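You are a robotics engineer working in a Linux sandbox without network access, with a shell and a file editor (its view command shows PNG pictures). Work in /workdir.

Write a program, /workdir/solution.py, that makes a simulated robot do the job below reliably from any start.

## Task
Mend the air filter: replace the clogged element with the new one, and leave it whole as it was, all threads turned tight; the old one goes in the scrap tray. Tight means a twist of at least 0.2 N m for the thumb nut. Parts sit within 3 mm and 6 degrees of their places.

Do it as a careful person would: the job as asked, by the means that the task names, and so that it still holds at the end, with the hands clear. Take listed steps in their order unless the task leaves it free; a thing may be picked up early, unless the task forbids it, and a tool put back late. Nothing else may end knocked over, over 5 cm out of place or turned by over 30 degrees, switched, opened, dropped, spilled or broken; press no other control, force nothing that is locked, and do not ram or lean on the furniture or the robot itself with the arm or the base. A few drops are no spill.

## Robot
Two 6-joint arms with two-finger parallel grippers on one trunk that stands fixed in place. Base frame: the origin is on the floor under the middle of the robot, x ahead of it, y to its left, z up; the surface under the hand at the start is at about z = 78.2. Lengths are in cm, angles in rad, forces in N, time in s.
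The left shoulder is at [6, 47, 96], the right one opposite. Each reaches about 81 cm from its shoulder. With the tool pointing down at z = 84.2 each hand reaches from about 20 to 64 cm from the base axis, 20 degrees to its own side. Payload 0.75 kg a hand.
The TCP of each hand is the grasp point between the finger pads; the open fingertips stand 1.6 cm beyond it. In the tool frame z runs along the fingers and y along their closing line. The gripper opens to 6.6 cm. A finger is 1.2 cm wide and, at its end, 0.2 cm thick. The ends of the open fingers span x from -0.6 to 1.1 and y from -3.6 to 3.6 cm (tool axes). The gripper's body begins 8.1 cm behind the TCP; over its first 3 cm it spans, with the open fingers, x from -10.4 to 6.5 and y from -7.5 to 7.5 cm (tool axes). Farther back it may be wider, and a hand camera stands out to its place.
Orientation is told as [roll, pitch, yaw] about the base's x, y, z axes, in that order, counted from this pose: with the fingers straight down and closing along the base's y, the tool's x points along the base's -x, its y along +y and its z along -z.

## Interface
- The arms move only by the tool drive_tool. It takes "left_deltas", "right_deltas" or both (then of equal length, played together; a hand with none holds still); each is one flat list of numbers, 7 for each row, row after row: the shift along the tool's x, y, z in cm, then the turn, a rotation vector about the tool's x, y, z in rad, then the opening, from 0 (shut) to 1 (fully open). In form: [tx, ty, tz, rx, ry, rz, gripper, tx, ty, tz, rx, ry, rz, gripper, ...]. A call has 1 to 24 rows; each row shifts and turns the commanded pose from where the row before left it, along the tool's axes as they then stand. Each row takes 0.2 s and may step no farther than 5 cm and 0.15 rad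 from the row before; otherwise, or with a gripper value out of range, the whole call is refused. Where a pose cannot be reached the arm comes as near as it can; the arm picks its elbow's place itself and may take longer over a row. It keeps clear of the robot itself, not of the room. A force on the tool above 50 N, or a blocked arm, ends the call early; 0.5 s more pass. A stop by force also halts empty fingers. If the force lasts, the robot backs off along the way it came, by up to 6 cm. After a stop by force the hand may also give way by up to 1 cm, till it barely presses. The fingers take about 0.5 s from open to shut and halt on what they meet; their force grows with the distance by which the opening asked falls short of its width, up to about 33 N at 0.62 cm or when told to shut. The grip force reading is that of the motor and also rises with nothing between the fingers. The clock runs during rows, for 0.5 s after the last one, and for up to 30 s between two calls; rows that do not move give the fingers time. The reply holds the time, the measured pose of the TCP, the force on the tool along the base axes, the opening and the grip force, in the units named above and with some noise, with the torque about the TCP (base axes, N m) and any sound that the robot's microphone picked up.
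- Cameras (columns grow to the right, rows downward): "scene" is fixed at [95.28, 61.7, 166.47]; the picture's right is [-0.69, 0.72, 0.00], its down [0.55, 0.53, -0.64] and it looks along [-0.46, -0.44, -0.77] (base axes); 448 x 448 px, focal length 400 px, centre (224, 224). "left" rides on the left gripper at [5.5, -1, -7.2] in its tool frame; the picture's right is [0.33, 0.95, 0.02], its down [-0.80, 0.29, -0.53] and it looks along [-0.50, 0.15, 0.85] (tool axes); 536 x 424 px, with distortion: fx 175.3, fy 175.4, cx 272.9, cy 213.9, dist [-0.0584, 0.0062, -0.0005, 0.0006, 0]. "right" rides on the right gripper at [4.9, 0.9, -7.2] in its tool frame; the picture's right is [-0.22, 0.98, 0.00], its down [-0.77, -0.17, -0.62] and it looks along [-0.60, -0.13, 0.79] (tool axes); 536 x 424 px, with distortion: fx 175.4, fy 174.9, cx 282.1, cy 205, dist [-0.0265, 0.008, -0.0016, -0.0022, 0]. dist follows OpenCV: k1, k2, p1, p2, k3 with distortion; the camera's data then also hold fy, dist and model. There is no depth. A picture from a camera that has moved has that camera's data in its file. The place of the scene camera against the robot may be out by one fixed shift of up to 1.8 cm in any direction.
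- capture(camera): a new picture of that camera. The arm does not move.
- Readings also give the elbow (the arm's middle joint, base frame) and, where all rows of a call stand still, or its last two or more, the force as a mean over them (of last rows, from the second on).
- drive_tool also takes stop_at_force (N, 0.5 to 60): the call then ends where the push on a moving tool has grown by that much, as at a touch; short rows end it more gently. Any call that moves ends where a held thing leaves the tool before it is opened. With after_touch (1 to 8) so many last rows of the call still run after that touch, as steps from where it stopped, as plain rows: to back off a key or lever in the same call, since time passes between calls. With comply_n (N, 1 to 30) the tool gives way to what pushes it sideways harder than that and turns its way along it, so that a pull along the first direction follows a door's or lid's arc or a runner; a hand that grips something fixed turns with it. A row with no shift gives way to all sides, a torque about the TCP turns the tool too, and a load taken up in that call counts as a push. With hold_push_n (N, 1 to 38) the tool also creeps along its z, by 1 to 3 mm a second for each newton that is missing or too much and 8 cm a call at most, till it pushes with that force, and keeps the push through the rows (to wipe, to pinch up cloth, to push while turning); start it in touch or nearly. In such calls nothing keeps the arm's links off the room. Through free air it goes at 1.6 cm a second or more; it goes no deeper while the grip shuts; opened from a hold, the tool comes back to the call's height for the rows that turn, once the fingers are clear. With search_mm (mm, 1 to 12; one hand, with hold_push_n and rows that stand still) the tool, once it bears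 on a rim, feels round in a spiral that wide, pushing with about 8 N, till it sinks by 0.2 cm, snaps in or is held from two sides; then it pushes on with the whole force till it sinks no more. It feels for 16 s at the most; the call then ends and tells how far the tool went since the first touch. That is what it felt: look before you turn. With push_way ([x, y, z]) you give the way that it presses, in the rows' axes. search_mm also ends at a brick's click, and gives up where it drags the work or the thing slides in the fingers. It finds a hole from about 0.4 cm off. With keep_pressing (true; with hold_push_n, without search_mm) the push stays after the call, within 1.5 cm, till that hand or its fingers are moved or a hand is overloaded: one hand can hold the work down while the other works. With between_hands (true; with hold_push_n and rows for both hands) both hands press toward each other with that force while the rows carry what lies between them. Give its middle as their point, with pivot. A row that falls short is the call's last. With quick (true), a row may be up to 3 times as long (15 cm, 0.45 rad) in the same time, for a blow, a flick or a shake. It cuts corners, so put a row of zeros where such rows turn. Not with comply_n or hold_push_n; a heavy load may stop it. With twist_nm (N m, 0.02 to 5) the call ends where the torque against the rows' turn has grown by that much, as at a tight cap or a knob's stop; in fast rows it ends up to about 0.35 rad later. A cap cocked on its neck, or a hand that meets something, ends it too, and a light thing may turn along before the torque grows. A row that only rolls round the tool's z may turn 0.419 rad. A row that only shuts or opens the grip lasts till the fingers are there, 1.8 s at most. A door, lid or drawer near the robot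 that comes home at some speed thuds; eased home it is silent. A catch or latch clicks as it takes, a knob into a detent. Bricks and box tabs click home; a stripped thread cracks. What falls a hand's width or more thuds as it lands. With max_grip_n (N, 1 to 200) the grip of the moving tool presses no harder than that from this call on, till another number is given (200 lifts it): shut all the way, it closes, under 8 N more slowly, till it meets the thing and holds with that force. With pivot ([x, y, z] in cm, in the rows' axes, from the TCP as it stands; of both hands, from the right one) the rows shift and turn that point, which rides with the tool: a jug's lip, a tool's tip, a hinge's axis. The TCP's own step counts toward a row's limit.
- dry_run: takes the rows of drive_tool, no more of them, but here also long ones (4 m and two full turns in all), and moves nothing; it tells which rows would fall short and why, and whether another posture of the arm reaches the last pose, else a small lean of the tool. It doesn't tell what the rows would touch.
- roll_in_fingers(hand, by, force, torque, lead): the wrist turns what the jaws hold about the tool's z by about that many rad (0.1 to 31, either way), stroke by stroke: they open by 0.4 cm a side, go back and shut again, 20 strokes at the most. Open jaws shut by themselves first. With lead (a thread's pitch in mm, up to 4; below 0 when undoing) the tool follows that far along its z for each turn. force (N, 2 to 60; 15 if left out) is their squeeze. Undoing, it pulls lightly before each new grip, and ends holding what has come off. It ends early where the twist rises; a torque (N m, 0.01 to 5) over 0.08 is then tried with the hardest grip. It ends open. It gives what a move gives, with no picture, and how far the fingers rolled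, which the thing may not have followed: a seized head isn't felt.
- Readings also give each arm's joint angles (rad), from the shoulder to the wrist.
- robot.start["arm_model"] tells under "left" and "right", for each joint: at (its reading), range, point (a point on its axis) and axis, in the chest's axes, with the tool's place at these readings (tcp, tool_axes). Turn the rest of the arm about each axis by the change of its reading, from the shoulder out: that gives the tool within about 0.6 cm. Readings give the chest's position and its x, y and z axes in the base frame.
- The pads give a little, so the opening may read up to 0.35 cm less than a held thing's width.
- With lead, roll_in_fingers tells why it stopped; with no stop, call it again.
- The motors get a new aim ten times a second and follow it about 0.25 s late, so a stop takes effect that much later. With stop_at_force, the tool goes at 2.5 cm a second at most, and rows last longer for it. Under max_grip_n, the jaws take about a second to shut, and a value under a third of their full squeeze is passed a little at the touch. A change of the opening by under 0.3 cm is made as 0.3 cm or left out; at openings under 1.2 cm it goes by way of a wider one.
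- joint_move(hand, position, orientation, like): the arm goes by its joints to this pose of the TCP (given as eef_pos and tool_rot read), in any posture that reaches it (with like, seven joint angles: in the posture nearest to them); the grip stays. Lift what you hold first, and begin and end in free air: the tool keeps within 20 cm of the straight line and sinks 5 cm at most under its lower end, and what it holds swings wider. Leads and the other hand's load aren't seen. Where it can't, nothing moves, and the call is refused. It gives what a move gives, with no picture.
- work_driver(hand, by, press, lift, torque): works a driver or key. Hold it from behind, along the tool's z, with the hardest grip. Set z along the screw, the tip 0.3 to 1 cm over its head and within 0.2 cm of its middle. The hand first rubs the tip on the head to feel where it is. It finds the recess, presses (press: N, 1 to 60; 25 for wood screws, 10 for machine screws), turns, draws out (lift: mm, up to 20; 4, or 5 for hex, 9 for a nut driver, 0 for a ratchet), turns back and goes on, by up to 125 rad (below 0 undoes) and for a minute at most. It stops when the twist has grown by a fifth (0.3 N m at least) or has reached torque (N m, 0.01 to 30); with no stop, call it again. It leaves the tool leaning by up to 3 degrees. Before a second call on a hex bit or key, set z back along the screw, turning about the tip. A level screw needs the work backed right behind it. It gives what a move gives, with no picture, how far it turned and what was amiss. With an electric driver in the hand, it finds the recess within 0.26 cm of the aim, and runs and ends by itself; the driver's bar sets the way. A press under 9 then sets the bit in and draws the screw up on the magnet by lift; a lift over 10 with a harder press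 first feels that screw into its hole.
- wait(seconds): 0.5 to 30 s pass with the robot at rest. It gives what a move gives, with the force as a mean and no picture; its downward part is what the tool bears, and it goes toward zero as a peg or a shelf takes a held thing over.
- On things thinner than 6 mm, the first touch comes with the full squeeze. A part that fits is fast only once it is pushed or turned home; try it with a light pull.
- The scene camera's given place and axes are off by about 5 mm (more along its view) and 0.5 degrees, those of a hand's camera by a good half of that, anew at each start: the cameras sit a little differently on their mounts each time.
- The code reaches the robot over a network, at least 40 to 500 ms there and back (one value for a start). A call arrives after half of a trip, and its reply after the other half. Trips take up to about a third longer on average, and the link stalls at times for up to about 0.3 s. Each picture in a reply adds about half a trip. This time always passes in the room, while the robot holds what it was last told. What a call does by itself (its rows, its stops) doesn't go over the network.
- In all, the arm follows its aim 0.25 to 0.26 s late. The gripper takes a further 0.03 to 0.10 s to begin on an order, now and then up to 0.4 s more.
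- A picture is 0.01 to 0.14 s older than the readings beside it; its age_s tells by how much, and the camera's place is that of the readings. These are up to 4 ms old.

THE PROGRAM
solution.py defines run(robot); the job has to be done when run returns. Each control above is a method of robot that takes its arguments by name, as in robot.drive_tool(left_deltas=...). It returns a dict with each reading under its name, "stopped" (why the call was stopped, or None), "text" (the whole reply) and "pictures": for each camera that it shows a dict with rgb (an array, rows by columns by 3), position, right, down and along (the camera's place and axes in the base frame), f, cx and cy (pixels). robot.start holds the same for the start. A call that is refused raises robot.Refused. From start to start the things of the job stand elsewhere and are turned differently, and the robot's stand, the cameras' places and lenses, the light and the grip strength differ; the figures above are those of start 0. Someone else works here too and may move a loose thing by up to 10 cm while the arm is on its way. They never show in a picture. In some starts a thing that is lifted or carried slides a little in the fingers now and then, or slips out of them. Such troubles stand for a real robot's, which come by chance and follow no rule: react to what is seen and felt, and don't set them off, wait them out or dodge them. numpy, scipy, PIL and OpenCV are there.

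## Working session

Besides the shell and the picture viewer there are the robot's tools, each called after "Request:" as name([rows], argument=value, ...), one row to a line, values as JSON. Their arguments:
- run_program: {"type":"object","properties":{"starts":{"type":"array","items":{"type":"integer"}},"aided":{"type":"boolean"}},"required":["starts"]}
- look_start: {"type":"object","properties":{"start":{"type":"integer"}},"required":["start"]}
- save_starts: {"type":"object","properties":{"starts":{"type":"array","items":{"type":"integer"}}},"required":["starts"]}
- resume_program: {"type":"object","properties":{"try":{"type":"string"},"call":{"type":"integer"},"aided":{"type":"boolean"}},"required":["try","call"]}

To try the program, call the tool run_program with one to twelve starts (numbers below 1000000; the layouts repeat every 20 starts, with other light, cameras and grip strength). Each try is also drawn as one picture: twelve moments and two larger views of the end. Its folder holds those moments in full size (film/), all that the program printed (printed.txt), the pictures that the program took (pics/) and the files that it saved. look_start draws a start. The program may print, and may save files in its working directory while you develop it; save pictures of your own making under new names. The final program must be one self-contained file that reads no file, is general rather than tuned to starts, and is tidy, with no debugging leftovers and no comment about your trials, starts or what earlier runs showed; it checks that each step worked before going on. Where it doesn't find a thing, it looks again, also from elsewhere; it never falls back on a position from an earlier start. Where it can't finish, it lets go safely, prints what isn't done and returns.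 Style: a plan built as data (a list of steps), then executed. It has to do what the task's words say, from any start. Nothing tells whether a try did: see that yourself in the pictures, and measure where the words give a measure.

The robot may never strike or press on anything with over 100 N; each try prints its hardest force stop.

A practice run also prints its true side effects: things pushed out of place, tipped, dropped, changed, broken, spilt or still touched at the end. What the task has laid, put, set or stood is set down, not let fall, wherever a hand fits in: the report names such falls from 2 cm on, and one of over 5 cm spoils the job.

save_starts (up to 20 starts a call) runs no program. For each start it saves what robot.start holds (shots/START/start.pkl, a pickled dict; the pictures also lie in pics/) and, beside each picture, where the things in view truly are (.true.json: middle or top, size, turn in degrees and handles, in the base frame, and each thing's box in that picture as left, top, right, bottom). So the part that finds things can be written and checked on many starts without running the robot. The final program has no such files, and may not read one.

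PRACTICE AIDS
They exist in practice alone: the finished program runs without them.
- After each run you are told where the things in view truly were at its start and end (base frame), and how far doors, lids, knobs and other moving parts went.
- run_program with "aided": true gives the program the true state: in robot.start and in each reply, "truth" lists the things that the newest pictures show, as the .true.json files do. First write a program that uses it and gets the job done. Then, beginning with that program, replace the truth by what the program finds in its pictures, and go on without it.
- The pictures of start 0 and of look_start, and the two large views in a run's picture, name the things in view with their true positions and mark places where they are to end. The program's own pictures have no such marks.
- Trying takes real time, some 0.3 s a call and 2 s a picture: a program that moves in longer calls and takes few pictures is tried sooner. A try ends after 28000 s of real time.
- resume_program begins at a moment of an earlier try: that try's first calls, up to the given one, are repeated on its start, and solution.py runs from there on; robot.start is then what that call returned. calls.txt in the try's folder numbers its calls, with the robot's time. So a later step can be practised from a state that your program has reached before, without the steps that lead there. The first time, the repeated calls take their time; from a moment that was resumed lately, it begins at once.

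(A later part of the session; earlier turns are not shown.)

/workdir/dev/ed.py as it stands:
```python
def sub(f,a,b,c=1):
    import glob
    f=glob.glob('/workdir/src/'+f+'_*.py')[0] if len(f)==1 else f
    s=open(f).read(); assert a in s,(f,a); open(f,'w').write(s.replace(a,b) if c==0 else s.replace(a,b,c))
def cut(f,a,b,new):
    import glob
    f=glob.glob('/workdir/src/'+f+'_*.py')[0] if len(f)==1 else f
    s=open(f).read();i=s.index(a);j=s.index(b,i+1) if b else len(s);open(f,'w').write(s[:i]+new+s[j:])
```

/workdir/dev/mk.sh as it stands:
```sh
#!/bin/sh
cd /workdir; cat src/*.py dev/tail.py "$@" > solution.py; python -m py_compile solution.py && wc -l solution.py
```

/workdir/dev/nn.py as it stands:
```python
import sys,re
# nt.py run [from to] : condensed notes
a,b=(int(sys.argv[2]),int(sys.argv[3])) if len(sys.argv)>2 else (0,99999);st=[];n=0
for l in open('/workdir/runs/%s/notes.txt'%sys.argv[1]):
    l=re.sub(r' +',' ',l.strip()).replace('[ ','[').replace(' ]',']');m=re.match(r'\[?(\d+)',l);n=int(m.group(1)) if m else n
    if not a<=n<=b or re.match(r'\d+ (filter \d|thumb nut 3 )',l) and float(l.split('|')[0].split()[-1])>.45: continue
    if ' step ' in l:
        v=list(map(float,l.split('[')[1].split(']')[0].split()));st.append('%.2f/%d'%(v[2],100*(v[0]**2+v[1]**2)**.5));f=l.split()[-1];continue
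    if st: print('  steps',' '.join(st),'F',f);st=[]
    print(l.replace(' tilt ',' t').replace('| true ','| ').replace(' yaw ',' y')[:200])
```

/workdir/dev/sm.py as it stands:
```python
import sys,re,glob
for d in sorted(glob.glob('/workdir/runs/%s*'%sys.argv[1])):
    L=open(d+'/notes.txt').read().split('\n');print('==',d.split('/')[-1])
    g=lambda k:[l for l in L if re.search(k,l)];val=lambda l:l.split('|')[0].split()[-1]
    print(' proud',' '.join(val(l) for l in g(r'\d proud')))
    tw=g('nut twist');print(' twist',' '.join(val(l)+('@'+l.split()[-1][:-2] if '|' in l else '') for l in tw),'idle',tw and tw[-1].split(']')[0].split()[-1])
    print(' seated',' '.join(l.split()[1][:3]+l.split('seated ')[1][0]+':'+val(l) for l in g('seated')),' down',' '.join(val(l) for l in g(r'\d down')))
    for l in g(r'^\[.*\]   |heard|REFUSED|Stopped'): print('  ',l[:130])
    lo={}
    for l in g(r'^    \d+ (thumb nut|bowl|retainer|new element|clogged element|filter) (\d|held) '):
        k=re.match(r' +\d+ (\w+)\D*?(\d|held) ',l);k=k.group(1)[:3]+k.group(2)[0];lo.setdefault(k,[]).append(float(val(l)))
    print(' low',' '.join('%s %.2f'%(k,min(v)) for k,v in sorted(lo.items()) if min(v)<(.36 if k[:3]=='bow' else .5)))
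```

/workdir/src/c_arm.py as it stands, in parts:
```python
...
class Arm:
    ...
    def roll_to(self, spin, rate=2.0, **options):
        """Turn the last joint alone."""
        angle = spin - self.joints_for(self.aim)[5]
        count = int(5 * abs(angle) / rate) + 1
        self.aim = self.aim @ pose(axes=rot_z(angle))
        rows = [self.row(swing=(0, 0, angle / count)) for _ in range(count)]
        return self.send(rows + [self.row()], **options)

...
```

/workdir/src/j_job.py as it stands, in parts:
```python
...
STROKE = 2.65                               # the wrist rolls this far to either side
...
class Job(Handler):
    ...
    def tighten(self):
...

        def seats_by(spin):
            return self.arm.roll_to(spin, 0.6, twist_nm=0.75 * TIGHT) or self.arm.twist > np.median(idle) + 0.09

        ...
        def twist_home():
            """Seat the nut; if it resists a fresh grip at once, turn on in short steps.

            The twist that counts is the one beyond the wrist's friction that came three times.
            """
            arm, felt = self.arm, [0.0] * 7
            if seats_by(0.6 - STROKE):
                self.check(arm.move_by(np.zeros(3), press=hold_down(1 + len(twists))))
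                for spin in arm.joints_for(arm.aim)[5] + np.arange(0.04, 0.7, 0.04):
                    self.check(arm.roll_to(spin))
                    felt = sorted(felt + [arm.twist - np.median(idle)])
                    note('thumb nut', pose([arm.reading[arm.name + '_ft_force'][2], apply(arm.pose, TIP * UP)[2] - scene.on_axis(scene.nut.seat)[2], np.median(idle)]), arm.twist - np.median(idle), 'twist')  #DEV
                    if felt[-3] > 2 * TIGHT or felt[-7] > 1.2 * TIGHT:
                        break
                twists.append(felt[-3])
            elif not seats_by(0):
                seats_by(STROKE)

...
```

```bash
cd /workdir/dev && python - <<'E'
from ed import *
sub('j','''        def seats_by(spin):
            return self.arm.roll_to(spin, 0.6, twist''','''        def seats_by(spin, rate=0.55):
            return self.arm.roll_to(spin, rate, twist''')
sub('j','seats_by(0.6 - STROKE)','seats_by(0.6 - STROKE, 0.2)')
sub('j','[0.0] * 7','[0.0] * 6');sub('j','felt[-7]','felt[-6]')
E
cd ..; dev/mk.sh; cat src/d_bench.py; head -8 src/g_scene.py
```

```text
1900 solution.py
# ---------------------------------------------------------------- the bench top

CELL = 0.125
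MAP_CORNER = np.array([18.0, -56.0])
MAP_SHAPE = (896, 496)
ROUGH_BENCH_HEIGHT = 78.2


class Bench:
    """A map of the bench top, whose pattern tells where pictures were truly taken."""

    def __init__(self):
        self.height = ROUGH_BENCH_HEIGHT
        self.cells = np.stack(np.meshgrid(np.arange(MAP_SHAPE[1]), np.arange(MAP_SHAPE[0])), -1)
        self.tones = np.zeros(MAP_SHAPE + (3,), np.float32)
        self.bare = np.zeros(MAP_SHAPE, bool)

    def points(self, cells, above=0.0):
        flat = MAP_CORNER + CELL * np.asarray(cells, float)
        return np.concatenate([flat, np.full_like(flat[..., :1], self.height + above)], -1)

    @staticmethod
    def cells_of(points):
        return (np.asarray(points)[..., :2] - MAP_CORNER) / CELL

    def from_above(self, view):
        """The view's colours laid onto the map, and the cells that it covers."""
        reach = 1.5 * (view.eye[2] - self.height) + 2
        near = norm(self.cells - self.cells_of(view.eye)) < reach / CELL
        pixels = np.full(MAP_SHAPE + (2,), -9, np.float32)
        pixels[near] = view.project(self.points(self.cells[near]))
        clear = cv2.erode(view.clear, disc(4))
        return (cv2.remap(view.image, pixels, None, cv2.INTER_LINEAR),
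                cv2.remap(clear, pixels, None, cv2.INTER_NEAREST))

    def texture(self, view):
        colours, covered = self.from_above(view)
        weight = covered.astype(np.float32)

        def smooth(values, width):
            return (cv2.GaussianBlur(values * weight, (0, 0), width)
                    / (cv2.GaussianBlur(weight, (0, 0), width) + 1e-4))

        grey = np.log(colours.mean(2) + 10)
        detail = smooth(grey, 0.9) - smooth(grey, 5)
        detail /= np.sqrt(smooth(detail ** 2, 8) + 0.015 ** 2)
        return np.clip(128 + 45 * detail * weight, 0, 255).astype(np.uint8), cv2.erode(covered, disc(7))

    @staticmethod
    def track(source, target, cells, levels):
        if cells is None or len(cells) == 0:
            return np.zeros((0, 2)), np.zeros((0, 2))
        found, ok, error = cv2.calcOpticalFlowPyrLK(source, target, cells, None, winSize=(19, 19), maxLevel=levels)
        good = (ok.ravel() > 0) & (error.ravel() < 20)
        return cells[good, 0], found[good, 0]

    def survey(self, views, arms):
        """Match the views with each other, calibrate the arms by them and draw the map."""
        def sights(i, j, a, b):
            return i, j, views[i].directions(self.points(a)), views[j].directions(self.points(b))

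        features = [cv2.SIFT_create(700).detectAndCompute(*self.texture(view)) for view in views]
        pairs = []
        for i, j in itertools.combinations(range(len(views)), 2):
            if min(len(features[i][0]), len(features[j][0])) < 16:
                continue
            matches = [a for a, b in cv2.BFMatcher().knnMatch(features[i][1], features[j][1], k=2)
                       if a.distance < 0.75 * b.distance]
            if len(matches) < 16:
                continue
            a = np.array([features[i][0][m.queryIdx].pt for m in matches])
            b = np.array([features[j][0][m.trainIdx].pt for m in matches])
            flat = (cv2.findHomography(a, b, cv2.RANSAC, 2.0)[1].ravel() > 0) & (norm(a - b) < 10 / CELL)
            if flat.sum() > 15:
                pairs.append(sights(i, j, a[flat], b[flat]))
        if len(pairs) < 2 * len(views):
            raise Failure('the bench shows too little pattern to calibrate the arms')
        self.adjust(views, pairs, 0.15)
        textures = [self.texture(view) for view in views]
        fine = []
        for i, j, _, _ in pairs:
            corners = cv2.goodFeaturesToTrack(textures[i][0], 250, 0.05, 10, blockSize=9,
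                                              mask=textures[i][1] * textures[j][1])
            fine.append(sights(i, j, *self.track(textures[i][0], textures[j][0], corners, 1)))
        self.adjust(views, fine, 0.04)
        linked = [views[k] for k in sorted({k for pair in pairs for k in pair[:2]})]
        self.calibrate(linked, arms)
        for view in views:
            matched = view.pose
            view.arm.place_view(view)
            if view in linked and norm(gap(matched, view.pose)[:3]) < 0.3:
                view.pose = matched
        self.draw(views)

    def adjust(self, views, pairs, noise):
        """Shift and turn the cameras until matched sights meet on the bench top."""
        count = len(views)
        first = np.array([view.eye for view in views])
        heights = np.tile([0, 0, 1.0, 0, 0, 0], count)
        for stage in range(9):
            drift = np.c_[[view.eye for view in views] - first, np.zeros((count, 3))].ravel()
            normal = np.eye(6 * count) + 1e6 * np.outer(heights, heights)
            slope = normal @ drift
            for i, j, *sights in pairs:
                spots, derivatives = [], []
                for view, local, sign in zip((views[i], views[j]), sights, (1, -1)):
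                    rays = local @ view.pose[:3, :3].T
                    rays *= (self.height - view.eye[2]) / rays[:, 2:]
                    slide = np.zeros((len(rays), 2, 3))
                    slide[:, :, :2], slide[:, :, 2] = np.eye(2), -rays[:, :2] / rays[:, 2:]
                    spots.append((view.eye + rays)[:, :2])
                    derivatives += [sign * slide, sign * np.cross(rays[:, None], slide)]
                miss = spots[0] - spots[1]
                weight = 1 / noise / (1 + (norm(miss) / (noise * (1 + 20 * 0.4 ** stage))) ** 2)
                rows = (np.concatenate(derivatives, 2) * weight[:, None, None]).reshape(-1, 12)
                index = np.r_[6 * i:6 * i + 6, 6 * j:6 * j + 6]
                normal[np.ix_(index, index)] += rows.T @ rows
                slope[index] += rows.T @ (miss * weight[:, None]).ravel()
            for view, step in zip(views, -np.linalg.solve(normal, slope).reshape(count, 6)):
                view.pose = nudged(view.pose, step)

    def calibrate(self, views, arms):
        """Fit joint offsets and camera mounts, and tie the map to the base frame."""
        spread = np.r_[np.tile(np.repeat([0.05, 1.5, 0.3, 0.006, 0.015], [6, 3, 3, 3, 2]), 2), 3, 3, 3, 0.1, 0.1]
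        middle = np.array([40.0, 0.0, self.height])
        matched = [view.pose for view in views]
        reads = [view.told @ inverse(view.arm.told_mount) for view in views]

        def misses(x, weights):
            values = x * spread
            for arm, v in zip(arms, values[:34].reshape(2, 17)):
                arm.offsets, arm.shift, arm.flex = v[:6], v[6:9], v[15:]
                arm.mount = nudged(arm.told_mount, v[9:15])
            swivel, out = rot_z(values[37]), []
            for view, camera, read in zip(views, matched, reads):
                view.pose = pose(middle + values[34:37] + (1 + values[38]) * swivel @ (camera[:3, 3] - middle),
                                 swivel @ camera[:3, :3])
                tool = view.arm.corrected(read, view.joints)
                out.append(np.r_[gap(view.pose, tool @ view.arm.mount) / np.repeat([0.02, 0.0006], 3),
                                 (tool[:3, 3] - read[:3, 3]) / 1.0])
            return np.r_[(np.array(out) * weights[:, None]).ravel(), x]

        x, weights = np.zeros(len(spread)), np.ones(len(views))
        for _ in range(3):
            x = least_squares(misses, x, args=(weights,), method='lm', max_nfev=400).x
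            errors = norm(misses(x, np.ones(len(views)))[:-len(x)].reshape(-1, 9)[:, :6])
            weights = 1 / np.hypot(1, errors / (2 * np.median(errors) + 1)) ** 2
        if np.median(errors) > 12:
            raise Failure('the arms could not be calibrated')
        self.height += x[36] * spread[36]
        self.errors = errors  #DEV

    def draw(self, views):
        """The map: its colours, and where the views agree on a bare, flat top."""
        textures = [self.texture(view) for view in views]
        details = np.array([(image.astype(np.float32) - 128) * covered for image, covered in textures])
        weights = covers = np.array([covered for _, covered in textures], np.float32)
        for _ in range(3):
            total = (details * weights).sum(0)
            agreement = np.array([likeness(d, total - d * w, 4) for d, w in zip(details, weights)]) * covers
            weights = np.clip(agreement, 0.05, 1) ** 4 * covers
        agreeing = (agreement > 0.75).sum(0)
        self.bare = (agreeing >= 3) & (agreeing >= 0.4 * covers.sum(0))
        weights = (weights + 0.1 * covers)[..., None]
        for _ in range(4):
            tones = sum(self.tones_in(view)[0] * w for view, w in zip(views, weights)) / (weights.sum(0) + 1e-9)
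            self.tones = tones - np.median(tones[self.bare], 0)

    def tones_in(self, view):
        """The view on the map as red-green, green-blue and lightness, freed of its colour cast."""
        colours, covered = self.from_above(view)
        red, green, blue = np.log(colours + 8).transpose(2, 0, 1)
        tones = np.dstack([red - green, green - blue, (red + green + blue) / 3])
        common = self.bare & (covered > 0)
        if common.any():
            tones -= np.median((tones - self.tones)[common], 0)
        return tones, covered.astype(np.float32)

    def votes(self, views, measure, above):
        """Per cell, the mean measure of what the views show that far above the bench."""
        total = np.zeros(MAP_SHAPE + (2,), np.float32)
        for view in views:
            tones, covered = self.tones_in(view)
            shrink = 1 - above / (view.eye[2] - self.height)
            total += cv2.warpAffine(np.dstack([measure(tones) * covered, covered]),
                                    np.c_[shrink * np.eye(2), (1 - shrink) * self.cells_of(view.eye)],
                                    MAP_SHAPE[::-1])
        return total[..., 0] / (total[..., 1] + 0.5)

    def changed(self, tones):
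        """A measure of how much a view differs from the map."""
        return np.clip(norm(cv2.GaussianBlur(tones - self.tones, (0, 0), 1.0)) / 0.25 - 0.3, 0, 1)


def likeness(a, b, width):
    """Local correlation of two patterns that vary about zero."""
    def smooth(values):
        return cv2.GaussianBlur(values, (0, 0), width)
    return smooth(a * b) / np.sqrt(smooth(a * a) * smooth(b * b) + 1e-12)


FIXED = 1e-4
STANDING = (0.5, 0.5, 0.01, FIXED, FIXED, FIXED, 0.02)
UPRIGHT = (0.5, 0.5, 0.5, FIXED, FIXED, FIXED, FIXED)
LOOSE = (0.5, 0.5, 0.4, 0.2, 0.2, 0.2, FIXED)
HELD = (0.3, 0.1, 0.3, 0.005, 0.1, 0.005, FIXED)


def convincing(part, score, strict=False):
```

Request:
run_program(starts=[58,59,60,61,67,68,69,70,71,74,76,77], aided=true)

```text
start 58: the program ran to its end; ended at 812 s after 672 calls; force stops 0; side effects: none; picture: runs/027_start58/film.png
truly, at the start (base frame, cm): air filter base middle [42.1, 4.2, 84.7], turned -53.0 degrees; new element middle [45.7, 17.9, 82.1], turned -149.0 degrees; element retainer middle [42.1, 4.2, 88.2], turned -53.0 degrees; filter bowl middle [42.1, 4.2, 86.0], turned -53.0 degrees; thumb nut middle [42.1, 4.2, 90.1], turned -53.0 degrees; clogged element middle [42.1, 4.2, 84.9], turned -53.0 degrees; scrap top [37.5, -25.2, 79.2], turned -116.0 degrees; scrap tray middle [37.5, -25.2, 80.3], turned -116.0 degrees; spares board middle [45.5, 19.8, 79.2], turned -89.0 degrees; airbrush needle stop middle [59.6, -32.6, 79.3], turned to 0.0 degrees (shut 0.0, open 360.0); air hose middle [64.6, 6.9, 79.6]
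truly, at the end (base frame, cm): air filter base middle [42.1, 4.2, 84.7], turned -53.0 degrees; new element middle [42.1, 4.1, 84.9], turned 69.0 degrees; element retainer middle [42.1, 4.2, 88.2], turned -49.0 degrees; filter bowl middle [42.2, 4.1, 86.0], turned 14.0 degrees; thumb nut middle [31.0, -4.9, 80.2], turned 176.0 degrees; clogged element middle [37.3, -25.5, 81.6], turned 81.0 degrees; scrap top [37.5, -25.2, 79.2], turned -116.0 degrees; air filter leaflet middle [39.3, 52.4, 92.9], turned -83.0 degrees; scrap tray middle [37.5, -25.2, 80.3], turned -116.0 degrees; spares board middle [45.5, 19.8, 79.2], turned -89.0 degrees
truly, parts that move: airbrush needle stop turns from 0 (shut) to 360 (open) degrees: 0 at the start, 0 to 0 on the way, 0 at the end; airbrush air button slides from 0 (shut) to 2 (open) mm: -0 at the start, -0 to -0 on the way, -0 at the end
467   the thumb nut slipped out of the fingers
672 Stopped: the thumb nut is nowhere to be seen. Not done: put the thumb nut on; tighten the thumb nut; take the

start 59: the program ran to its end; ended at 823 s after 629 calls; force stops 0; side effects: none; picture: runs/027_start59/film.png
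truly, at the start (base frame, cm): air filter base middle [37.9, -3.3, 85.0], turned -73.0 degrees; new element middle [41.8, 22.0, 82.3], turned -162.0 degrees; element retainer middle [37.9, -3.3, 88.5], turned -73.0 degrees; filter bowl middle [37.9, -3.3, 86.3], turned -73.0 degrees; thumb nut middle [37.9, -3.3, 90.6], turned -70.0 degrees; clogged element middle [37.9, -3.3, 85.2], turned -73.0 degrees; scrap top [38.8, -19.0, 79.3], turned -83.0 degrees; scrap tray middle [38.8, -19.0, 80.5], turned -83.0 degrees; spares board middle [37.6, 25.6, 79.4], turned -67.0 degrees; airbrush needle stop middle [57.0, -29.6, 79.5], turned to 0.0 degrees (shut 0.0, open 360.0); used cotton swab middle [64.3, 19.2, 79.1], turned -93.0 degrees; air hose middle [66.5, 8.4, 79.8]; airbrush middle [56.0, -36.1, 79.8], turned -87.0 degrees; nozzle cap middle [70.0, -34.8, 92.9], turned -94.0 degrees
truly, at the end (base frame, cm): air filter base middle [37.6, -3.5, 85.0], turned -73.0 degrees; new element middle [37.7, -3.4, 85.2], turned 45.0 degrees; filter bowl middle [37.6, -3.4, 86.3], turned -50.0 degrees; thumb nut middle [37.6, -3.5, 90.5], turned -136.0 degrees; clogged element middle [38.9, -19.2, 81.8], turned 125.0 degrees; scrap top [38.8, -19.0, 79.3], turned -83.0 degrees; air filter leaflet middle [43.5, 57.7, 92.7], turned -85.0 degrees; spares board middle [37.5, 25.6, 79.4], turned -67.0 degrees; scrap tray middle [38.8, -19.0, 80.5], turned -83.0 degrees; airbrush middle [56.0, -36.1, 79.8], turned -87.0 degrees; airbrush needle stop middle [57.0, -29.6, 79.5], turned to 0.0 degrees (shut 0.0, open 360.0)
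truly, parts that move: airbrush needle stop turns from 0 (shut) to 360 (open) degrees: 0 at the start, 0 to 0 on the way, 0 at the end; airbrush air button slides from 0 (shut) to 2 (open) mm: -0 at the start, -0 to -0 on the way, -0 at the end; airbrush paint lever turns from 0 (shut) to 22 (open) degrees: -0 at the start, -0 to -0 on the way, -0 at the end
629 The filter is mended.

start 60: the program ran to its end; ended at 890 s after 607 calls; force stops 0; side effects: none; picture: runs/027_start60/film.png
truly, at the start (base frame, cm): air filter base middle [46.9, -10.9, 84.3], turned -80.0 degrees; new element middle [37.7, 13.9, 81.6], turned -164.0 degrees; element retainer middle [46.9, -10.9, 87.9], turned -80.0 degrees; filter bowl middle [46.9, -10.9, 85.6], turned -80.0 degrees; thumb nut middle [46.9, -10.9, 89.9], turned -80.0 degrees; clogged element middle [46.9, -10.9, 84.6], turned -80.0 degrees; scrap top [41.7, -28.2, 78.6], turned -126.0 degrees; spares board middle [35.7, 16.1, 78.7], turned -92.0 degrees; scrap tray middle [41.7, -28.2, 79.6], turned -126.0 degrees; used cotton swab middle [65.0, 12.5, 78.4], turned -84.0 degrees; air hose middle [68.2, 2.2, 79.1]
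truly, at the end (base frame, cm): air filter base middle [46.3, -11.5, 84.3], turned -79.0 degrees; new element middle [46.3, -11.4, 84.6], turned -151.0 degrees; element retainer middle [46.3, -11.4, 87.9], turned -139.0 degrees; filter bowl middle [46.3, -11.5, 85.6], turned 121.0 degrees; thumb nut middle [46.3, -11.5, 89.9], turned 47.0 degrees; clogged element middle [41.3, -27.9, 81.1], turned 166.0 degrees; scrap top [41.7, -28.2, 78.6], turned -126.0 degrees; air filter leaflet middle [38.8, 49.0, 91.4], turned -94.0 degrees; scrap tray middle [41.7, -28.2, 79.6], turned -126.0 degrees; spares board middle [35.7, 16.1, 78.7], turned -92.0 degrees
truly, parts that move: airbrush needle stop turns from 0 (shut) to 360 (open) degrees: 0 at the start, 0 to 0 on the way, 0 at the end; airbrush air button slides from 0 (shut) to 2 (open) mm: -0 at the start, -0 to -0 on the way, -0 at the end; airbrush paint lever turns from 0 (shut) to 22 (open) degrees: -0 at the start, -0 to -0 on the way, -0 at the end
607 The filter is mended.

start 61: the program ran to its end; ended at 1138 s after 712 calls; force stops 0; side effects: none; picture: runs/027_start61/film.png
truly, at the start (base frame, cm): air filter base middle [39.5, -9.3, 84.4], turned -46.0 degrees; new element middle [46.9, 15.7, 81.8], turned -92.0 degrees; element retainer middle [39.5, -9.3, 87.9], turned -46.0 degrees; filter bowl middle [39.5, -9.3, 85.6], turned -46.0 degrees; thumb nut middle [39.5, -9.3, 89.9], turned -110.0 degrees; clogged element middle [39.5, -9.3, 84.6], turned -46.0 degrees; scrap top [41.0, -37.0, 78.8], turned -74.0 degrees; spares board middle [46.7, 12.9, 78.8], turned -145.0 degrees; scrap tray middle [41.0, -37.0, 80.0], turned -74.0 degrees; used cotton swab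 middle [67.2, 6.5, 78.6], turned -93.0 degrees; air hose middle [66.7, -2.3, 79.2]; air filter leaflet middle [46.9, 45.3, 92.6], turned -94.0 degrees
truly, at the end (base frame, cm): air filter base middle [39.3, -9.4, 84.4], turned -46.0 degrees; new element middle [39.3, -9.4, 84.6], turned 134.0 degrees; element retainer middle [39.3, -9.4, 87.9], turned 121.0 degrees; filter bowl middle [39.3, -9.3, 85.6], turned 159.0 degrees; thumb nut middle [39.3, -9.4, 89.8], turned -153.0 degrees; clogged element middle [41.0, -37.4, 81.3], turned -144.0 degrees; scrap top [41.1, -37.3, 78.8], turned -75.0 degrees; air filter leaflet middle [46.9, 45.3, 92.6], turned -94.0 degrees; scrap tray middle [41.1, -37.3, 80.0], turned -75.0 degrees; airbrush needle stop middle [57.7, -41.8, 78.9], turned to 0.0 degrees (shut 0.0, open 360.0)
truly, parts that move: airbrush needle stop turns from 0 (shut) to 360 (open) degrees: 0 at the start, 0 to 0 on the way, 0 at the end; airbrush air button slides from 0 (shut) to 2 (open) mm: -0 at the start, -0 to -0 on the way, -0 at the end; airbrush paint lever turns from 0 (shut) to 22 (open) degrees: -0 at the start, -0 to -0 on the way, -0 at the end
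224   the bowl slipped out of the fingers
376   the new element is not where it was
712 The filter is mended.

start 67: the program ran to its end; ended at 903 s after 684 calls; force stops 0; side effects: none; picture: runs/027_start67/film.png
truly, at the start (base frame, cm): air filter base middle [47.9, 5.2, 83.4], turned -78.0 degrees; new element middle [58.1, 25.4, 80.6], turned -155.0 degrees; element retainer middle [47.9, 5.2, 87.1], turned -78.0 degrees; filter bowl middle [47.9, 5.2, 84.8], turned -78.0 degrees; thumb nut middle [47.9, 5.2, 89.4], turned 27.0 degrees; clogged element middle [47.9, 5.2, 83.7], turned -78.0 degrees; scrap top [48.3, -22.5, 77.5], turned -100.0 degrees; spares board middle [59.9, 27.2, 77.6], turned -103.0 degrees; scrap tray middle [48.3, -22.5, 78.6], turned -100.0 degrees
truly, at the end (base frame, cm): air filter base middle [45.5, 7.3, 83.4], turned -82.0 degrees; new element middle [45.5, 7.3, 83.7], turned -167.0 degrees; element retainer middle [45.5, 7.3, 87.1], turned -41.0 degrees; filter bowl middle [45.5, 7.3, 84.8], turned 161.0 degrees; thumb nut middle [45.5, 7.3, 89.2], turned 90.0 degrees; clogged element middle [47.8, -22.9, 80.1], turned -152.0 degrees; scrap top [48.3, -22.5, 77.5], turned -100.0 degrees; scrap tray middle [48.3, -22.5, 78.6], turned -100.0 degrees
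truly, parts that move: airbrush needle stop turns from 0 (shut) to 360 (open) degrees: 0 at the start, 0 to 0 on the way, 0 at the end; airbrush paint lever turns from 0 (shut) to 22 (open) degrees: -0 at the start, -0 to -0 on the way, -0 at the end; airbrush air button slides from 0 (shut) to 2 (open) mm: -0 at the start, -0 to -0 on the way, -0 at the end; paint mixer shaft turns from 0 (shut) to 360 (open) degrees: 0 at the start, 0 to 0 on the way, 0 at the end
684 The filter is mended.

start 68: the program ran to its end; ended at 962 s after 609 calls; force stops 0; side effects: none; picture: runs/027_start68/film.png
truly, at the start (base frame, cm): air filter base middle [47.1, 6.0, 84.1], turned -116.0 degrees; new element middle [45.5, 25.2, 81.4], turned -108.0 degrees; element retainer middle [47.1, 6.0, 87.7], turned -116.0 degrees; filter bowl middle [47.1, 6.0, 85.5], turned -116.0 degrees; thumb nut middle [47.1, 6.0, 90.0], turned 160.0 degrees; clogged element middle [47.1, 6.0, 84.4], turned -116.0 degrees; scrap top [40.0, -15.1, 78.3], turned -65.0 degrees; spares board middle [46.0, 24.6, 78.4], turned -96.0 degrees; scrap tray middle [40.0, -15.1, 79.4], turned -65.0 degrees; air filter leaflet middle [40.9, 56.3, 92.2], turned -92.0 degrees; used cotton swab middle [63.1, 17.1, 78.2], turned -89.0 degrees; mixing cup middle [69.0, 39.4, 80.1], turned -84.0 degrees; measuring jug middle [62.8, 53.4, 83.8], turned -56.0 degrees; air hose middle [64.9, 7.6, 78.8]; airbrush needle stop middle [57.1, -31.8, 78.5], turned to 0.0 degrees (shut 0.0, open 360.0); mixing cup middle [75.9, 42.0, 80.1], turned -83.0 degrees
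truly, at the end (base frame, cm): air filter base middle [44.7, 8.3, 84.1], turned -114.0 degrees; new element middle [44.7, 8.2, 84.4], turned 45.0 degrees; element retainer middle [44.8, 8.2, 87.7], turned -179.0 degrees; filter bowl middle [44.7, 8.2, 85.4], turned -133.0 degrees; thumb nut middle [44.7, 8.3, 89.8], turned 26.0 degrees; clogged element middle [39.9, -15.3, 80.9], turned -76.0 degrees; scrap top [40.0, -15.0, 78.3], turned -65.0 degrees; air filter leaflet middle [40.9, 56.3, 92.2], turned -92.0 degrees; spares board middle [46.0, 24.6, 78.4], turned -96.0 degrees; scrap tray middle [40.0, -15.0, 79.4], turned -65.0 degrees; cleaning pot lid middle [59.1, -50.9, 83.6], turned -87.0 degrees; airbrush middle [56.1, -38.2, 78.8], turned -86.0 degrees
truly, parts that move: airbrush needle stop turns from 0 (shut) to 360 (open) degrees: 0 at the start, 0 to 0 on the way, 0 at the end; airbrush air button slides from 0 (shut) to 2 (open) mm: -0 at the start, -0 to -0 on the way, -0 at the end
609 The filter is mended.

start 69: the program ran to its end; ended at 1047 s after 682 calls; force stops 0; side effects: none; picture: runs/027_start69/film.png
truly, at the start (base frame, cm): air filter base middle [49.6, -11.7, 84.9], turned -116.0 degrees; new element middle [43.9, 13.2, 82.1], turned -108.0 degrees; element retainer middle [49.6, -11.7, 88.4], turned -117.0 degrees; filter bowl middle [49.6, -11.7, 86.2], turned -117.0 degrees; thumb nut middle [49.6, -11.7, 90.6], turned -176.0 degrees; clogged element middle [49.6, -11.7, 85.1], turned -117.0 degrees; scrap top [46.0, -32.7, 79.1], turned -89.0 degrees; spares board middle [43.3, 15.3, 79.2], turned -114.0 degrees; scrap tray middle [46.0, -32.7, 80.2], turned -89.0 degrees
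truly, at the end (base frame, cm): air filter base middle [48.3, -13.0, 84.9], turned -118.0 degrees; new element middle [48.3, -13.0, 85.1], turned -76.0 degrees; element retainer middle [48.3, -13.0, 88.4], turned -90.0 degrees; filter bowl middle [48.4, -12.9, 86.2], turned -65.0 degrees; thumb nut middle [48.3, -13.0, 90.5], turned -113.0 degrees; clogged element middle [46.3, -32.8, 81.7], turned 89.0 degrees; scrap top [46.1, -32.7, 79.1], turned -89.0 degrees; air filter leaflet middle [44.0, 46.8, 92.7], turned -85.0 degrees; scrap tray middle [46.1, -32.7, 80.2], turned -89.0 degrees; spares board middle [43.3, 15.3, 79.2], turned -115.0 degrees
truly, parts that move: airbrush needle stop turns from 0 (shut) to 360 (open) degrees: 0 at the start, 0 to 0 on the way, 0 at the end; airbrush air button slides from 0 (shut) to 2 (open) mm: -0 at the start, -0 to -0 on the way, -0 at the end; airbrush paint lever turns from 0 (shut) to 22 (open) degrees: -0 at the start, -0 to -0 on the way, -0 at the end
682 The filter is mended.

start 70: the program ran to its end; ended at 987 s after 597 calls; force stops 0; side effects: none; picture: runs/027_start70/film.png
truly, at the start (base frame, cm): air filter base middle [36.5, 8.0, 83.7], turned -148.0 degrees; new element middle [39.7, 28.5, 81.1], turned -100.0 degrees; element retainer middle [36.5, 8.0, 87.2], turned -148.0 degrees; filter bowl middle [36.5, 8.0, 85.0], turned -148.0 degrees; thumb nut middle [36.5, 8.0, 89.3], turned 56.0 degrees; clogged element middle [36.5, 8.0, 83.9], turned -148.0 degrees; scrap top [42.6, -16.0, 78.1], turned -54.0 degrees; scrap tray middle [42.6, -16.0, 79.2], turned -54.0 degrees; spares board middle [38.1, 27.8, 78.2], turned -58.0 degrees
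truly, at the end (base frame, cm): air filter base middle [36.3, 8.0, 83.7], turned -149.0 degrees; new element middle [36.4, 8.1, 83.9], turned -80.0 degrees; element retainer middle [36.4, 8.1, 87.2], turned 5.0 degrees; filter bowl middle [36.3, 8.0, 85.0], turned 162.0 degrees; thumb nut middle [36.3, 8.0, 89.1], turned -73.0 degrees; clogged element middle [42.5, -15.9, 80.6], turned 1.0 degrees; scrap top [42.6, -16.0, 78.1], turned -54.0 degrees; air filter leaflet middle [37.0, 59.4, 90.1], turned -82.0 degrees; spares board middle [38.1, 27.8, 78.2], turned -58.0 degrees; scrap tray middle [42.6, -16.0, 79.2], turned -54.0 degrees
truly, parts that move: airbrush needle stop turns from 0 (shut) to 360 (open) degrees: 0 at the start, 0 to 0 on the way, 0 at the end; airbrush air button slides from 0 (shut) to 2 (open) mm: -0 at the start, -0 to -0 on the way, -0 at the end
597 The filter is mended.

start 71: the program did not end by itself; ended at 71 s after 58 calls; force stops 0; side effects: none; picture: runs/027_start71/film.png
truly, at the start (base frame, cm): air filter base middle [42.1, -6.1, 83.3], turned -72.0 degrees; new element middle [42.0, 16.0, 80.7], turned -139.0 degrees; element retainer middle [42.1, -6.1, 86.9], turned -72.0 degrees; filter bowl middle [42.1, -6.1, 84.6], turned -72.0 degrees; thumb nut middle [42.1, -6.1, 88.8], turned -72.0 degrees; clogged element middle [42.1, -6.1, 83.6], turned -72.0 degrees; scrap top [39.9, -26.3, 77.7], turned -80.0 degrees; spares board middle [39.6, 11.6, 77.7], turned -104.0 degrees; scrap tray middle [39.9, -26.3, 78.7], turned -80.0 degrees; used cotton swab middle [64.3, 14.0, 77.5], turned -81.0 degrees; air filter leaflet middle [38.9, 48.6, 91.0], turned -89.0 degrees; airbrush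 needle stop middle [64.5, -35.3, 77.8], turned to 0.0 degrees (shut 0.0, open 360.0); air hose middle [67.5, 3.6, 78.2]
truly, at the end (base frame, cm): air filter base middle [42.1, -6.1, 83.3], turned -72.0 degrees; new element middle [42.0, 16.0, 80.7], turned -139.0 degrees; element retainer middle [42.1, -6.1, 86.9], turned -72.0 degrees; filter bowl middle [42.1, -6.1, 84.6], turned -72.0 degrees; thumb nut middle [42.1, -6.1, 88.8], turned -72.0 degrees; clogged element middle [42.1, -6.1, 83.6], turned -72.0 degrees; scrap top [39.9, -26.3, 77.7], turned -80.0 degrees; air filter leaflet middle [38.9, 48.6, 91.0], turned -89.0 degrees; scrap tray middle [39.9, -26.3, 78.7], turned -80.0 degrees; spares board middle [39.6, 11.6, 77.7], turned -104.0 degrees
truly, parts that move: airbrush needle stop turns from 0 (shut) to 360 (open) degrees: 0 at the start, 0 to 0 on the way, 0 at the end

start 74: the program ran to its end; ended at 782 s after 611 calls; force stops 0; side effects: none; picture: runs/027_start74/film.png
truly, at the start (base frame, cm): air filter base middle [37.3, 7.9, 83.8], turned -67.0 degrees; new element middle [39.6, 28.9, 81.3], turned 161.0 degrees; element retainer middle [37.3, 7.9, 87.3], turned -67.0 degrees; filter bowl middle [37.3, 7.9, 85.1], turned -67.0 degrees; thumb nut middle [37.3, 7.9, 89.5], turned -73.0 degrees; clogged element middle [37.3, 7.9, 84.1], turned -67.0 degrees; scrap top [46.0, -18.6, 78.3], turned -71.0 degrees; scrap tray middle [46.0, -18.6, 79.4], turned -71.0 degrees; spares board middle [39.3, 32.0, 78.3], turned -89.0 degrees; airbrush needle stop middle [62.2, -23.4, 78.4], turned to 0.0 degrees (shut 0.0, open 360.0); used cotton swab middle [63.9, 25.9, 78.0], turned -84.0 degrees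; air filter leaflet middle [45.5, 61.9, 90.2], turned -92.0 degrees; air hose middle [65.6, 16.2, 78.7]; mixing cup middle [62.0, 47.2, 79.9], turned -92.0 degrees
truly, at the end (base frame, cm): air filter base middle [37.3, 7.9, 83.8], turned -67.0 degrees; new element middle [37.3, 8.0, 84.1], turned 153.0 degrees; element retainer middle [37.3, 7.9, 87.3], turned -117.0 degrees; filter bowl middle [37.3, 7.9, 85.1], turned 169.0 degrees; thumb nut middle [37.3, 7.9, 89.3], turned -175.0 degrees; clogged element middle [46.4, -18.8, 80.7], turned 164.0 degrees; scrap top [46.0, -18.6, 78.3], turned -71.0 degrees; spares board middle [39.3, 32.0, 78.3], turned -89.0 degrees; air filter leaflet middle [45.5, 61.9, 90.2], turned -92.0 degrees; scrap tray middle [46.0, -18.6, 79.4], turned -71.0 degrees
truly, parts that move: airbrush needle stop turns from 0 (shut) to 360 (open) degrees: 0 at the start, 0 to 0 on the way, 0 at the end; airbrush paint lever turns from 0 (shut) to 22 (open) degrees: -0 at the start, -0 to -0 on the way, -0 at the end; airbrush air button slides from 0 (shut) to 2 (open) mm: -0 at the start, -0 to -0 on the way, -0 at the end
611 The filter is mended.

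start 76: the program ran to its end; ended at 758 s after 568 calls; force stops 0; side effects: none; picture: runs/027_start76/film.png
truly, at the start (base frame, cm): air filter base middle [40.5, 8.6, 85.1], turned -120.0 degrees; new element middle [41.3, 25.9, 82.4], turned -136.0 degrees; element retainer middle [40.5, 8.6, 88.8], turned -120.0 degrees; filter bowl middle [40.5, 8.6, 86.5], turned -120.0 degrees; thumb nut middle [40.5, 8.6, 91.0], turned 53.0 degrees; clogged element middle [40.5, 8.6, 85.4], turned -120.0 degrees; scrap top [30.6, -12.0, 79.2], turned -90.0 degrees; scrap tray middle [30.6, -12.0, 80.2], turned -90.0 degrees; spares board middle [36.8, 24.7, 79.3], turned -122.0 degrees; used cotton swab middle [58.8, 25.8, 79.0], turned -86.0 degrees; airbrush needle stop middle [54.9, -23.3, 79.4], turned to 0.0 degrees (shut 0.0, open 360.0); air filter leaflet middle [37.6, 60.5, 92.5], turned -92.0 degrees; mixing cup middle [55.8, 46.5, 80.9], turned -49.0 degrees; air hose middle [63.4, 16.2, 79.7]; airbrush middle [54.3, -29.8, 79.7], turned -84.0 degrees
truly, at the end (base frame, cm): air filter base middle [40.4, 8.6, 85.1], turned -120.0 degrees; new element middle [40.4, 8.6, 85.4], turned -112.0 degrees; element retainer middle [40.4, 8.6, 88.8], turned -160.0 degrees; filter bowl middle [40.4, 8.6, 86.5], turned -135.0 degrees; thumb nut middle [40.4, 8.6, 90.9], turned -101.0 degrees; clogged element middle [30.5, -12.2, 81.8], turned 160.0 degrees; scrap top [30.6, -12.0, 79.2], turned -90.0 degrees; air filter leaflet middle [37.6, 60.5, 92.5], turned -92.0 degrees; spares board middle [36.8, 24.7, 79.3], turned -122.0 degrees; scrap tray middle [30.6, -12.0, 80.2], turned -90.0 degrees; mixing cup middle [55.8, 46.5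, 80.9], turned -49.0 degrees; airbrush middle [54.3, -29.8, 79.7], turned -84.0 degrees; airbrush needle stop middle [54.9, -23.3, 79.4], turned to 0.0 degrees (shut 0.0, open 360.0)
truly, parts that move: airbrush needle stop turns from 0 (shut) to 360 (open) degrees: 0 at the start, 0 to 0 on the way, 0 at the end; airbrush air button slides from 0 (shut) to 2 (open) mm: -0 at the start, -0 to -0 on the way, -0 at the end; airbrush paint lever turns from 0 (shut) to 22 (open) degrees: -0 at the start, -0 to -0 on the way, -0 at the end
568 The filter is mended.

start 77: the program ran to its end; ended at 1455 s after 819 calls; force stops 0; side effects: none; picture: runs/027_start77/film.png
truly, at the start (base frame, cm): air filter base middle [44.6, -3.4, 84.8], turned -48.0 degrees; new element middle [41.0, 20.3, 81.1], turned -13.0 degrees; element retainer middle [44.6, -3.4, 88.5], turned -48.0 degrees; filter bowl middle [44.6, -3.4, 86.2], turned -48.0 degrees; thumb nut middle [44.6, -3.4, 90.7], turned -68.0 degrees; clogged element middle [44.6, -3.4, 85.1], turned -48.0 degrees; scrap top [35.5, -28.3, 78.9], turned -93.0 degrees; scrap tray middle [35.5, -28.3, 80.0], turned -93.0 degrees; spares board middle [47.7, 13.4, 79.0], turned -101.0 degrees; air filter leaflet middle [42.9, 46.7, 91.1], turned -91.0 degrees
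truly, at the end (base frame, cm): air filter base middle [43.0, -5.3, 84.8], turned -48.0 degrees; new element middle [43.0, -5.4, 85.1], turned -180.0 degrees; element retainer middle [43.0, -5.3, 88.5], turned -33.0 degrees; filter bowl middle [43.0, -5.3, 86.2], turned 6.0 degrees; thumb nut middle [43.0, -5.3, 90.6], turned -103.0 degrees; clogged element middle [35.5, -28.7, 81.5], turned 149.0 degrees; scrap top [35.5, -28.3, 78.9], turned -93.0 degrees; air filter leaflet middle [42.9, 46.7, 91.1], turned -91.0 degrees; scrap tray middle [35.5, -28.3, 80.0], turned -93.0 degrees; spares board middle [47.7, 13.4, 79.0], turned -101.0 degrees
truly, parts that move: airbrush needle stop turns from 0 (shut) to 360 (open) degrees: 0 at the start, 0 to 0 on the way, 0 at the end; airbrush air button slides from 0 (shut) to 2 (open) mm: -0 at the start, -0 to -0 on the way, -0 at the end
394   the retainer is not where it was
442   the right arm stopped: it does not get to the height
471   the right arm stopped: it does not get to the height
500   the right arm stopped: it does not get to the height
819 The filter is mended.
```

```bash
cd /workdir; python dev/sm.py 027 | cut -c1-220; ls -la runs/027_start71; tail -5 runs/027_start71/printed.txt; tail -12 runs/027_start71/notes.txt | cut -c1-200; tail -3 runs/027_start71/calls.txt | cut -c1-300; df -h /workdir | tail -1; free -m
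```

```text
== 027_start58
 proud 0.11 0.20 0.29 0.37 0.49 0.55 0.66 0.71 0.71
 twist  idle []
 seated new0:-0.06 ret0:-0.05 bow0:0.04  down 0.07 0.08 -0.00 0.02
   [467 t572 r701]   the thumb nut slipped out of the fingers
   [672 t812 r910] Stopped: the thumb nut is nowhere to be seen. Not done: put the thumb nut on; tighten the thumb nut; take the hand
 low ret1 0.48 thu2 0.08
== 027_start59
 proud 0.17 0.28 0.43 0.49 0.61 0.70 0.72 0.80 0.77 0.68 0.61 0.49 0.36 0.27 0.20 0.12 -0.04 -0.02 -0.02
 twist 0.32@-131 0.36@-132 0.30@-132 0.27@-132 0.23@-132 0.20@-132 0.21@-133 0.23@-135 0.23@-136 0.28@-136 0.29@-136 idle 0.11
 seated new0:-0.04 ret0:-0.11 bow0:0.39 bow1:0.02 thu0:-0.05  down 0.02 0.07 -0.09 -0.02
 low bowh 0.35
== 027_start60
 proud 0.02 0.11 0.21 0.29 0.41 0.56 0.54 0.57 0.45 0.32 0.27 0.16 0.07 -0.08 -0.09 -0.04
 twist 0.27@56 0.32@55 0.37@53 0.48@52 0.43@50 0.53@48 idle 0.1
 seated new0:-0.10 ret0:-0.06 bow0:-0.03 thu0:-0.08  down -0.07 0.04 -0.12 -0.19
 low clo1 0.42 ret1 0.48
== 027_start61
 proud 0.10 0.25 0.33 0.44 0.53 0.60 0.67 0.64 0.60 0.48 0.38 0.28 0.15 0.10 -0.03 -0.03 -0.04
 twist 0.09@-146 0.24@-146 0.31@-147 0.40@-149 0.40@-150 0.48@-152 idle 0.07
 seated new0:-0.07 ret0:-0.07 bow0:-0.00 thu0:-0.11  down 0.02 -0.01 0.05 0.02
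   [224 t366 r510]   the bowl slipped out of the fingers
   [376 t607 r719]   the new element is not where it was
 low bow2 0.06 new1 0.18 new2 0.15
== 027_start67
 proud 0.25 0.32 0.43 0.51 0.63 0.71 0.82 0.81 0.80 0.71 0.60 0.50 0.36 0.27 0.22 0.10 -0.06 -0.07 -0.10
 twist 0.16@101 0.18@101 0.13@101 0.19@99 0.23@97 0.23@95 0.27@94 0.28@93 0.36@92 0.27@92 0.27@91 0.20@91 0.19@91 0.22@91 0.37@90 idle 0.09
 seated new0:-0.15 ret0:-0.07 bow0:0.00 thu0:-0.12  down -0.11 -0.01 -0.19 0.03
 low 
== 027_start68
 proud 0.31 0.40 0.52 0.58 0.73 0.75 0.75 0.63 0.54 0.42 0.35 0.28 0.16 0.05 -0.04 -0.03
 twist 0.15@33 0.30@33 0.39@32 0.46@30 0.41@29 0.30@28 0.39@28 idle 0.09
 seated new0:-0.04 ret0:2.02 ret1:-0.01 bow0:0.01 thu0:-0.06  down -0.03 0.03 -0.04 0.04
 low 
== 027_start69
 proud 0.11 0.18 0.30 0.40 0.45 0.62 0.67 0.76 0.74 0.76 0.63 0.54 0.44 0.34 0.30 0.16 0.06 -0.05 -0.13 -0.09
 twist 0.14@-98 0.21@-99 0.25@-100 0.30@-101 0.36@-103 0.29@-103 0.27@-103 0.19@-104 0.19@-106 0.21@-109 0.23@-110 0.27@-113 idle 0.09
 seated new0:-0.19 ret0:-0.13 bow0:-0.01 thu0:-0.03  down -0.13 -0.01 -0.05 -0.17
 low bowh 0.34
== 027_start70
 proud 0.26 0.34 0.41 0.53 0.56 0.58 0.43 0.38 0.28 0.15 0.07 -0.03 0.01 -0.03
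 twist 0.41@-66 0.39@-68 0.51@-70 0.59@-72 idle 0.1
 seated new0:0.00 ret0:1.79 ret1:-0.06 bow0:1.58 bow1:0.06 thu0:0.01  down 0.10 0.07 0.19 -0.09
 low bow1 0.31 bowh 0.28 ret1 0.44
== 027_start71
 proud 
 twist  idle []
 seated   down 
 low 
== 027_start74
 proud 0.25 0.38 0.47 0.60 0.66 0.68 0.69 0.59 0.50 0.40 0.29 0.20 0.08 -0.03 -0.06 -0.06
 twist 0.27@-169 0.17@-171 0.31@-173 0.32@-174 0.29@-174 0.25@-174 0.20@-174 0.28@-175 idle 0.1
 seated new0:-0.09 ret0:-0.01 bow0:0.07 thu0:-0.05  down 0.03 0.03 0.09 -0.02
 low bow1 0.34 fil1 0.48 ret1 0.48
== 027_start76
 proud 0.08 0.19 0.30 0.35 0.52 0.54 0.57 0.45 0.37 0.26 0.13 0.03 -0.05 -0.07
 twist 0.24@-95 0.35@-96 0.32@-97 0.42@-98 0.46@-100 0.49@-101 idle 0.08
 seated new0:-0.08 ret0:-0.13 bow0:0.04 thu0:0.03  down 0.04 -0.01 -0.00 -0.23
     REFUSED 271 joint_move it found no way there; nothing moved
 low ret1 0.48
== 027_start77
 proud 0.18 0.22 0.32 0.42 0.55 0.63 0.59 0.54 0.42 0.28 0.17 0.11 -0.01 -0.09 -0.09
 twist 0.10@-92 0.22@-93 0.23@-95 0.32@-97 0.47@-98 0.55@-100 0.42@-102 idle 0.09
 seated new0:-0.20 ret0:-0.23 bow0:-0.10 thu0:-0.03  down -0.03 0.04 -0.04 -0.14 -0.24
     REFUSED 346 joint_move it found no way there; nothing moved
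     REFUSED 351 joint_move it found no way there; nothing moved
     REFUSED 359 joint_move it found no way there; nothing moved
   [394 t700 r800]   the retainer is not where it was
   [442 t780 r856]   the right arm stopped: it does not get to the height
   [471 t830 r894]   the right arm stopped: it does not get to the height
   [500 t881 r930]   the right arm stopped: it does not get to the height
     REFUSED 686 joint_move it found no way there; nothing moved
 low bowh 0.31 fil1 0.47 ret1 0.05 ret2 0.05
total 4892
drwxr-xr-x  4 agent agent    4096 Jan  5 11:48 .
drwxr-xr-x 99 agent agent    4096 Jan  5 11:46 ..
-rw-r--r--  1 agent agent    1147 Jan  1  1970 calls.txt
drwxr-xr-x  2 agent agent    4096 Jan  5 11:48 film
-rw-r--r--  1 agent agent 1337068 Jan  1  1970 film.png
-rw-r--r--  1 agent agent 3549452 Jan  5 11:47 log.pkl
-rw-r--r--  1 agent agent      56 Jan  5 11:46 notes.txt
drwxr-xr-x  2 agent agent    4096 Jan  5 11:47 pics
-rw-r--r--  1 agent agent       0 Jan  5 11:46 printed.txt
-rw-r--r--  1 agent agent   91156 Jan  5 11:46 solution.py
[0 t0 r0] find the filter, the new element and the tray
56 68.3 s drive_tool
57 68.5 s capture
58 70.7 s joint_move
/dev/vda        252G  7.6G   74G  10% /
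               total        used        free      shared  buff/cache   available
Mem:            3983         367        3202          13         646        3616
Swap:              0           0           0
```

```bash
cd /workdir && python dev/nn.py 027_start58 440 560 | cut -c1-150 | head -70
```

```text
  steps 1.63/3 1.44/15 1.22/4 0.97/2 0.40/8 0.28/7 0.06/2 0.04/3 F 11.80
447 bowl seated 0 [42.34 4.21 82.35] t0 0.04 | [42.2, 4.1] z0 82.5 t0 y14.0
456 bowl 2 [42.36 4.19 82.21] t0 0.46 | [42.2, 4.1] z0 82.5 t0 y14.0
[456 t559 r689] put the thumb nut on
456 pick left [30.72 -0.03 80.44] t9 0.22
460 thumb nut 1 [30.86 -0.02 78.47] t0 0.76 | [30.6, -0.1] z0 78.8 t0 y-90.0
464 thumb nut 1 [30.9 0.03 78.47] t0 0.77 | [30.6, 0.0] z0 78.8 t0 y-90.0
466 thumb nut held [30.87 0.06 82.37] t1 0.77 | [30.6, 0.0] z0 82.7 t0 y-91.0
466 regrip [-0.01 0.01 -0.] t0 0.00
466 put [42.3 4.42 91.86] t9 0.22
[467 joint_move] stopped (left hand): the held thing left the tool; the commanded pose is now the measured one
[467 t572 r701] the thumb nut slipped out of the fingers
482 thumb nut 2 [31.09 -0.62 78.08] t0 0.08 | [31.0, -4.9] z0 78.6 t90 y176.0
494 thumb nut search 4 [31.19 -4.93 78.08] t15 0.28 | [31.0, -4.9] z0 78.6 t90 y176.0
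494 thumb nut search 4 [26.26 -8.19 78.99] t62 0.14 | [31.0, -4.9] z0 78.6 t90 y176.0
494 thumb nut search 4 [22.6 6.34 79.31] t93 0.15 | [31.0, -4.9] z0 78.6 t90 y176.0
494 thumb nut search 4 [22.69 4.13 78.72] t104 0.15 | [31.0, -4.9] z0 78.6 t90 y176.0
494 thumb nut search 4 [22.72 0.2 78.69] t101 0.21 | [31.0, -4.9] z0 78.6 t90 y176.0
494 thumb nut search 4 [25.57 5.99 78.81] t75 0.15 | [31.0, -4.9] z0 78.6 t90 y176.0
494 thumb nut search 3 [23.01 -4.85 79.08] t102 0.15 | [31.0, -4.9] z0 78.6 t90 y176.0
494 thumb nut search 4 [38.67 6.88 80.92] t69 0.22 | [31.0, -4.9] z0 78.6 t90 y176.0
500 thumb nut 2 [31.29 -5.12 78.85] t0 0.31 | [31.0, -4.9] z0 78.6 t90 y176.0
560 thumb nut search 6 [31.12 -5.49 78.18] t21 0.32 | [31.0, -4.9] z0 78.6 t90 y176.0
560 thumb nut search 6 [22.59 10.59 79.46] t100 0.25 | [31.0, -4.9] z0 78.6 t90 y176.0
560 thumb nut search 6 [23.12 -7.5 79.59] t99 0.19 | [31.0, -4.9] z0 78.6 t90 y176.0
560 thumb nut search 6 [25.74 -0.32 79.06] t79 0.22 | [31.0, -4.9] z0 78.6 t90 y176.0
560 thumb nut search 6 [23.17 -8.2 79.76] t99 0.20 | [31.0, -4.9] z0 78.6 t90 y176.0
560 thumb nut search 6 [33.38 -19.13 79.86] t70 0.32 | [31.0, -4.9] z0 78.6 t90 y176.0
560 thumb nut search 6 [47.72 20.48 80.75] t64 0.22 | [31.0, -4.9] z0 78.6 t90 y176.0
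560 thumb nut search 6 [37.96 -17.4 80.32] t94 0.26 | [31.0, -4.9] z0 78.6 t90 y176.0
```

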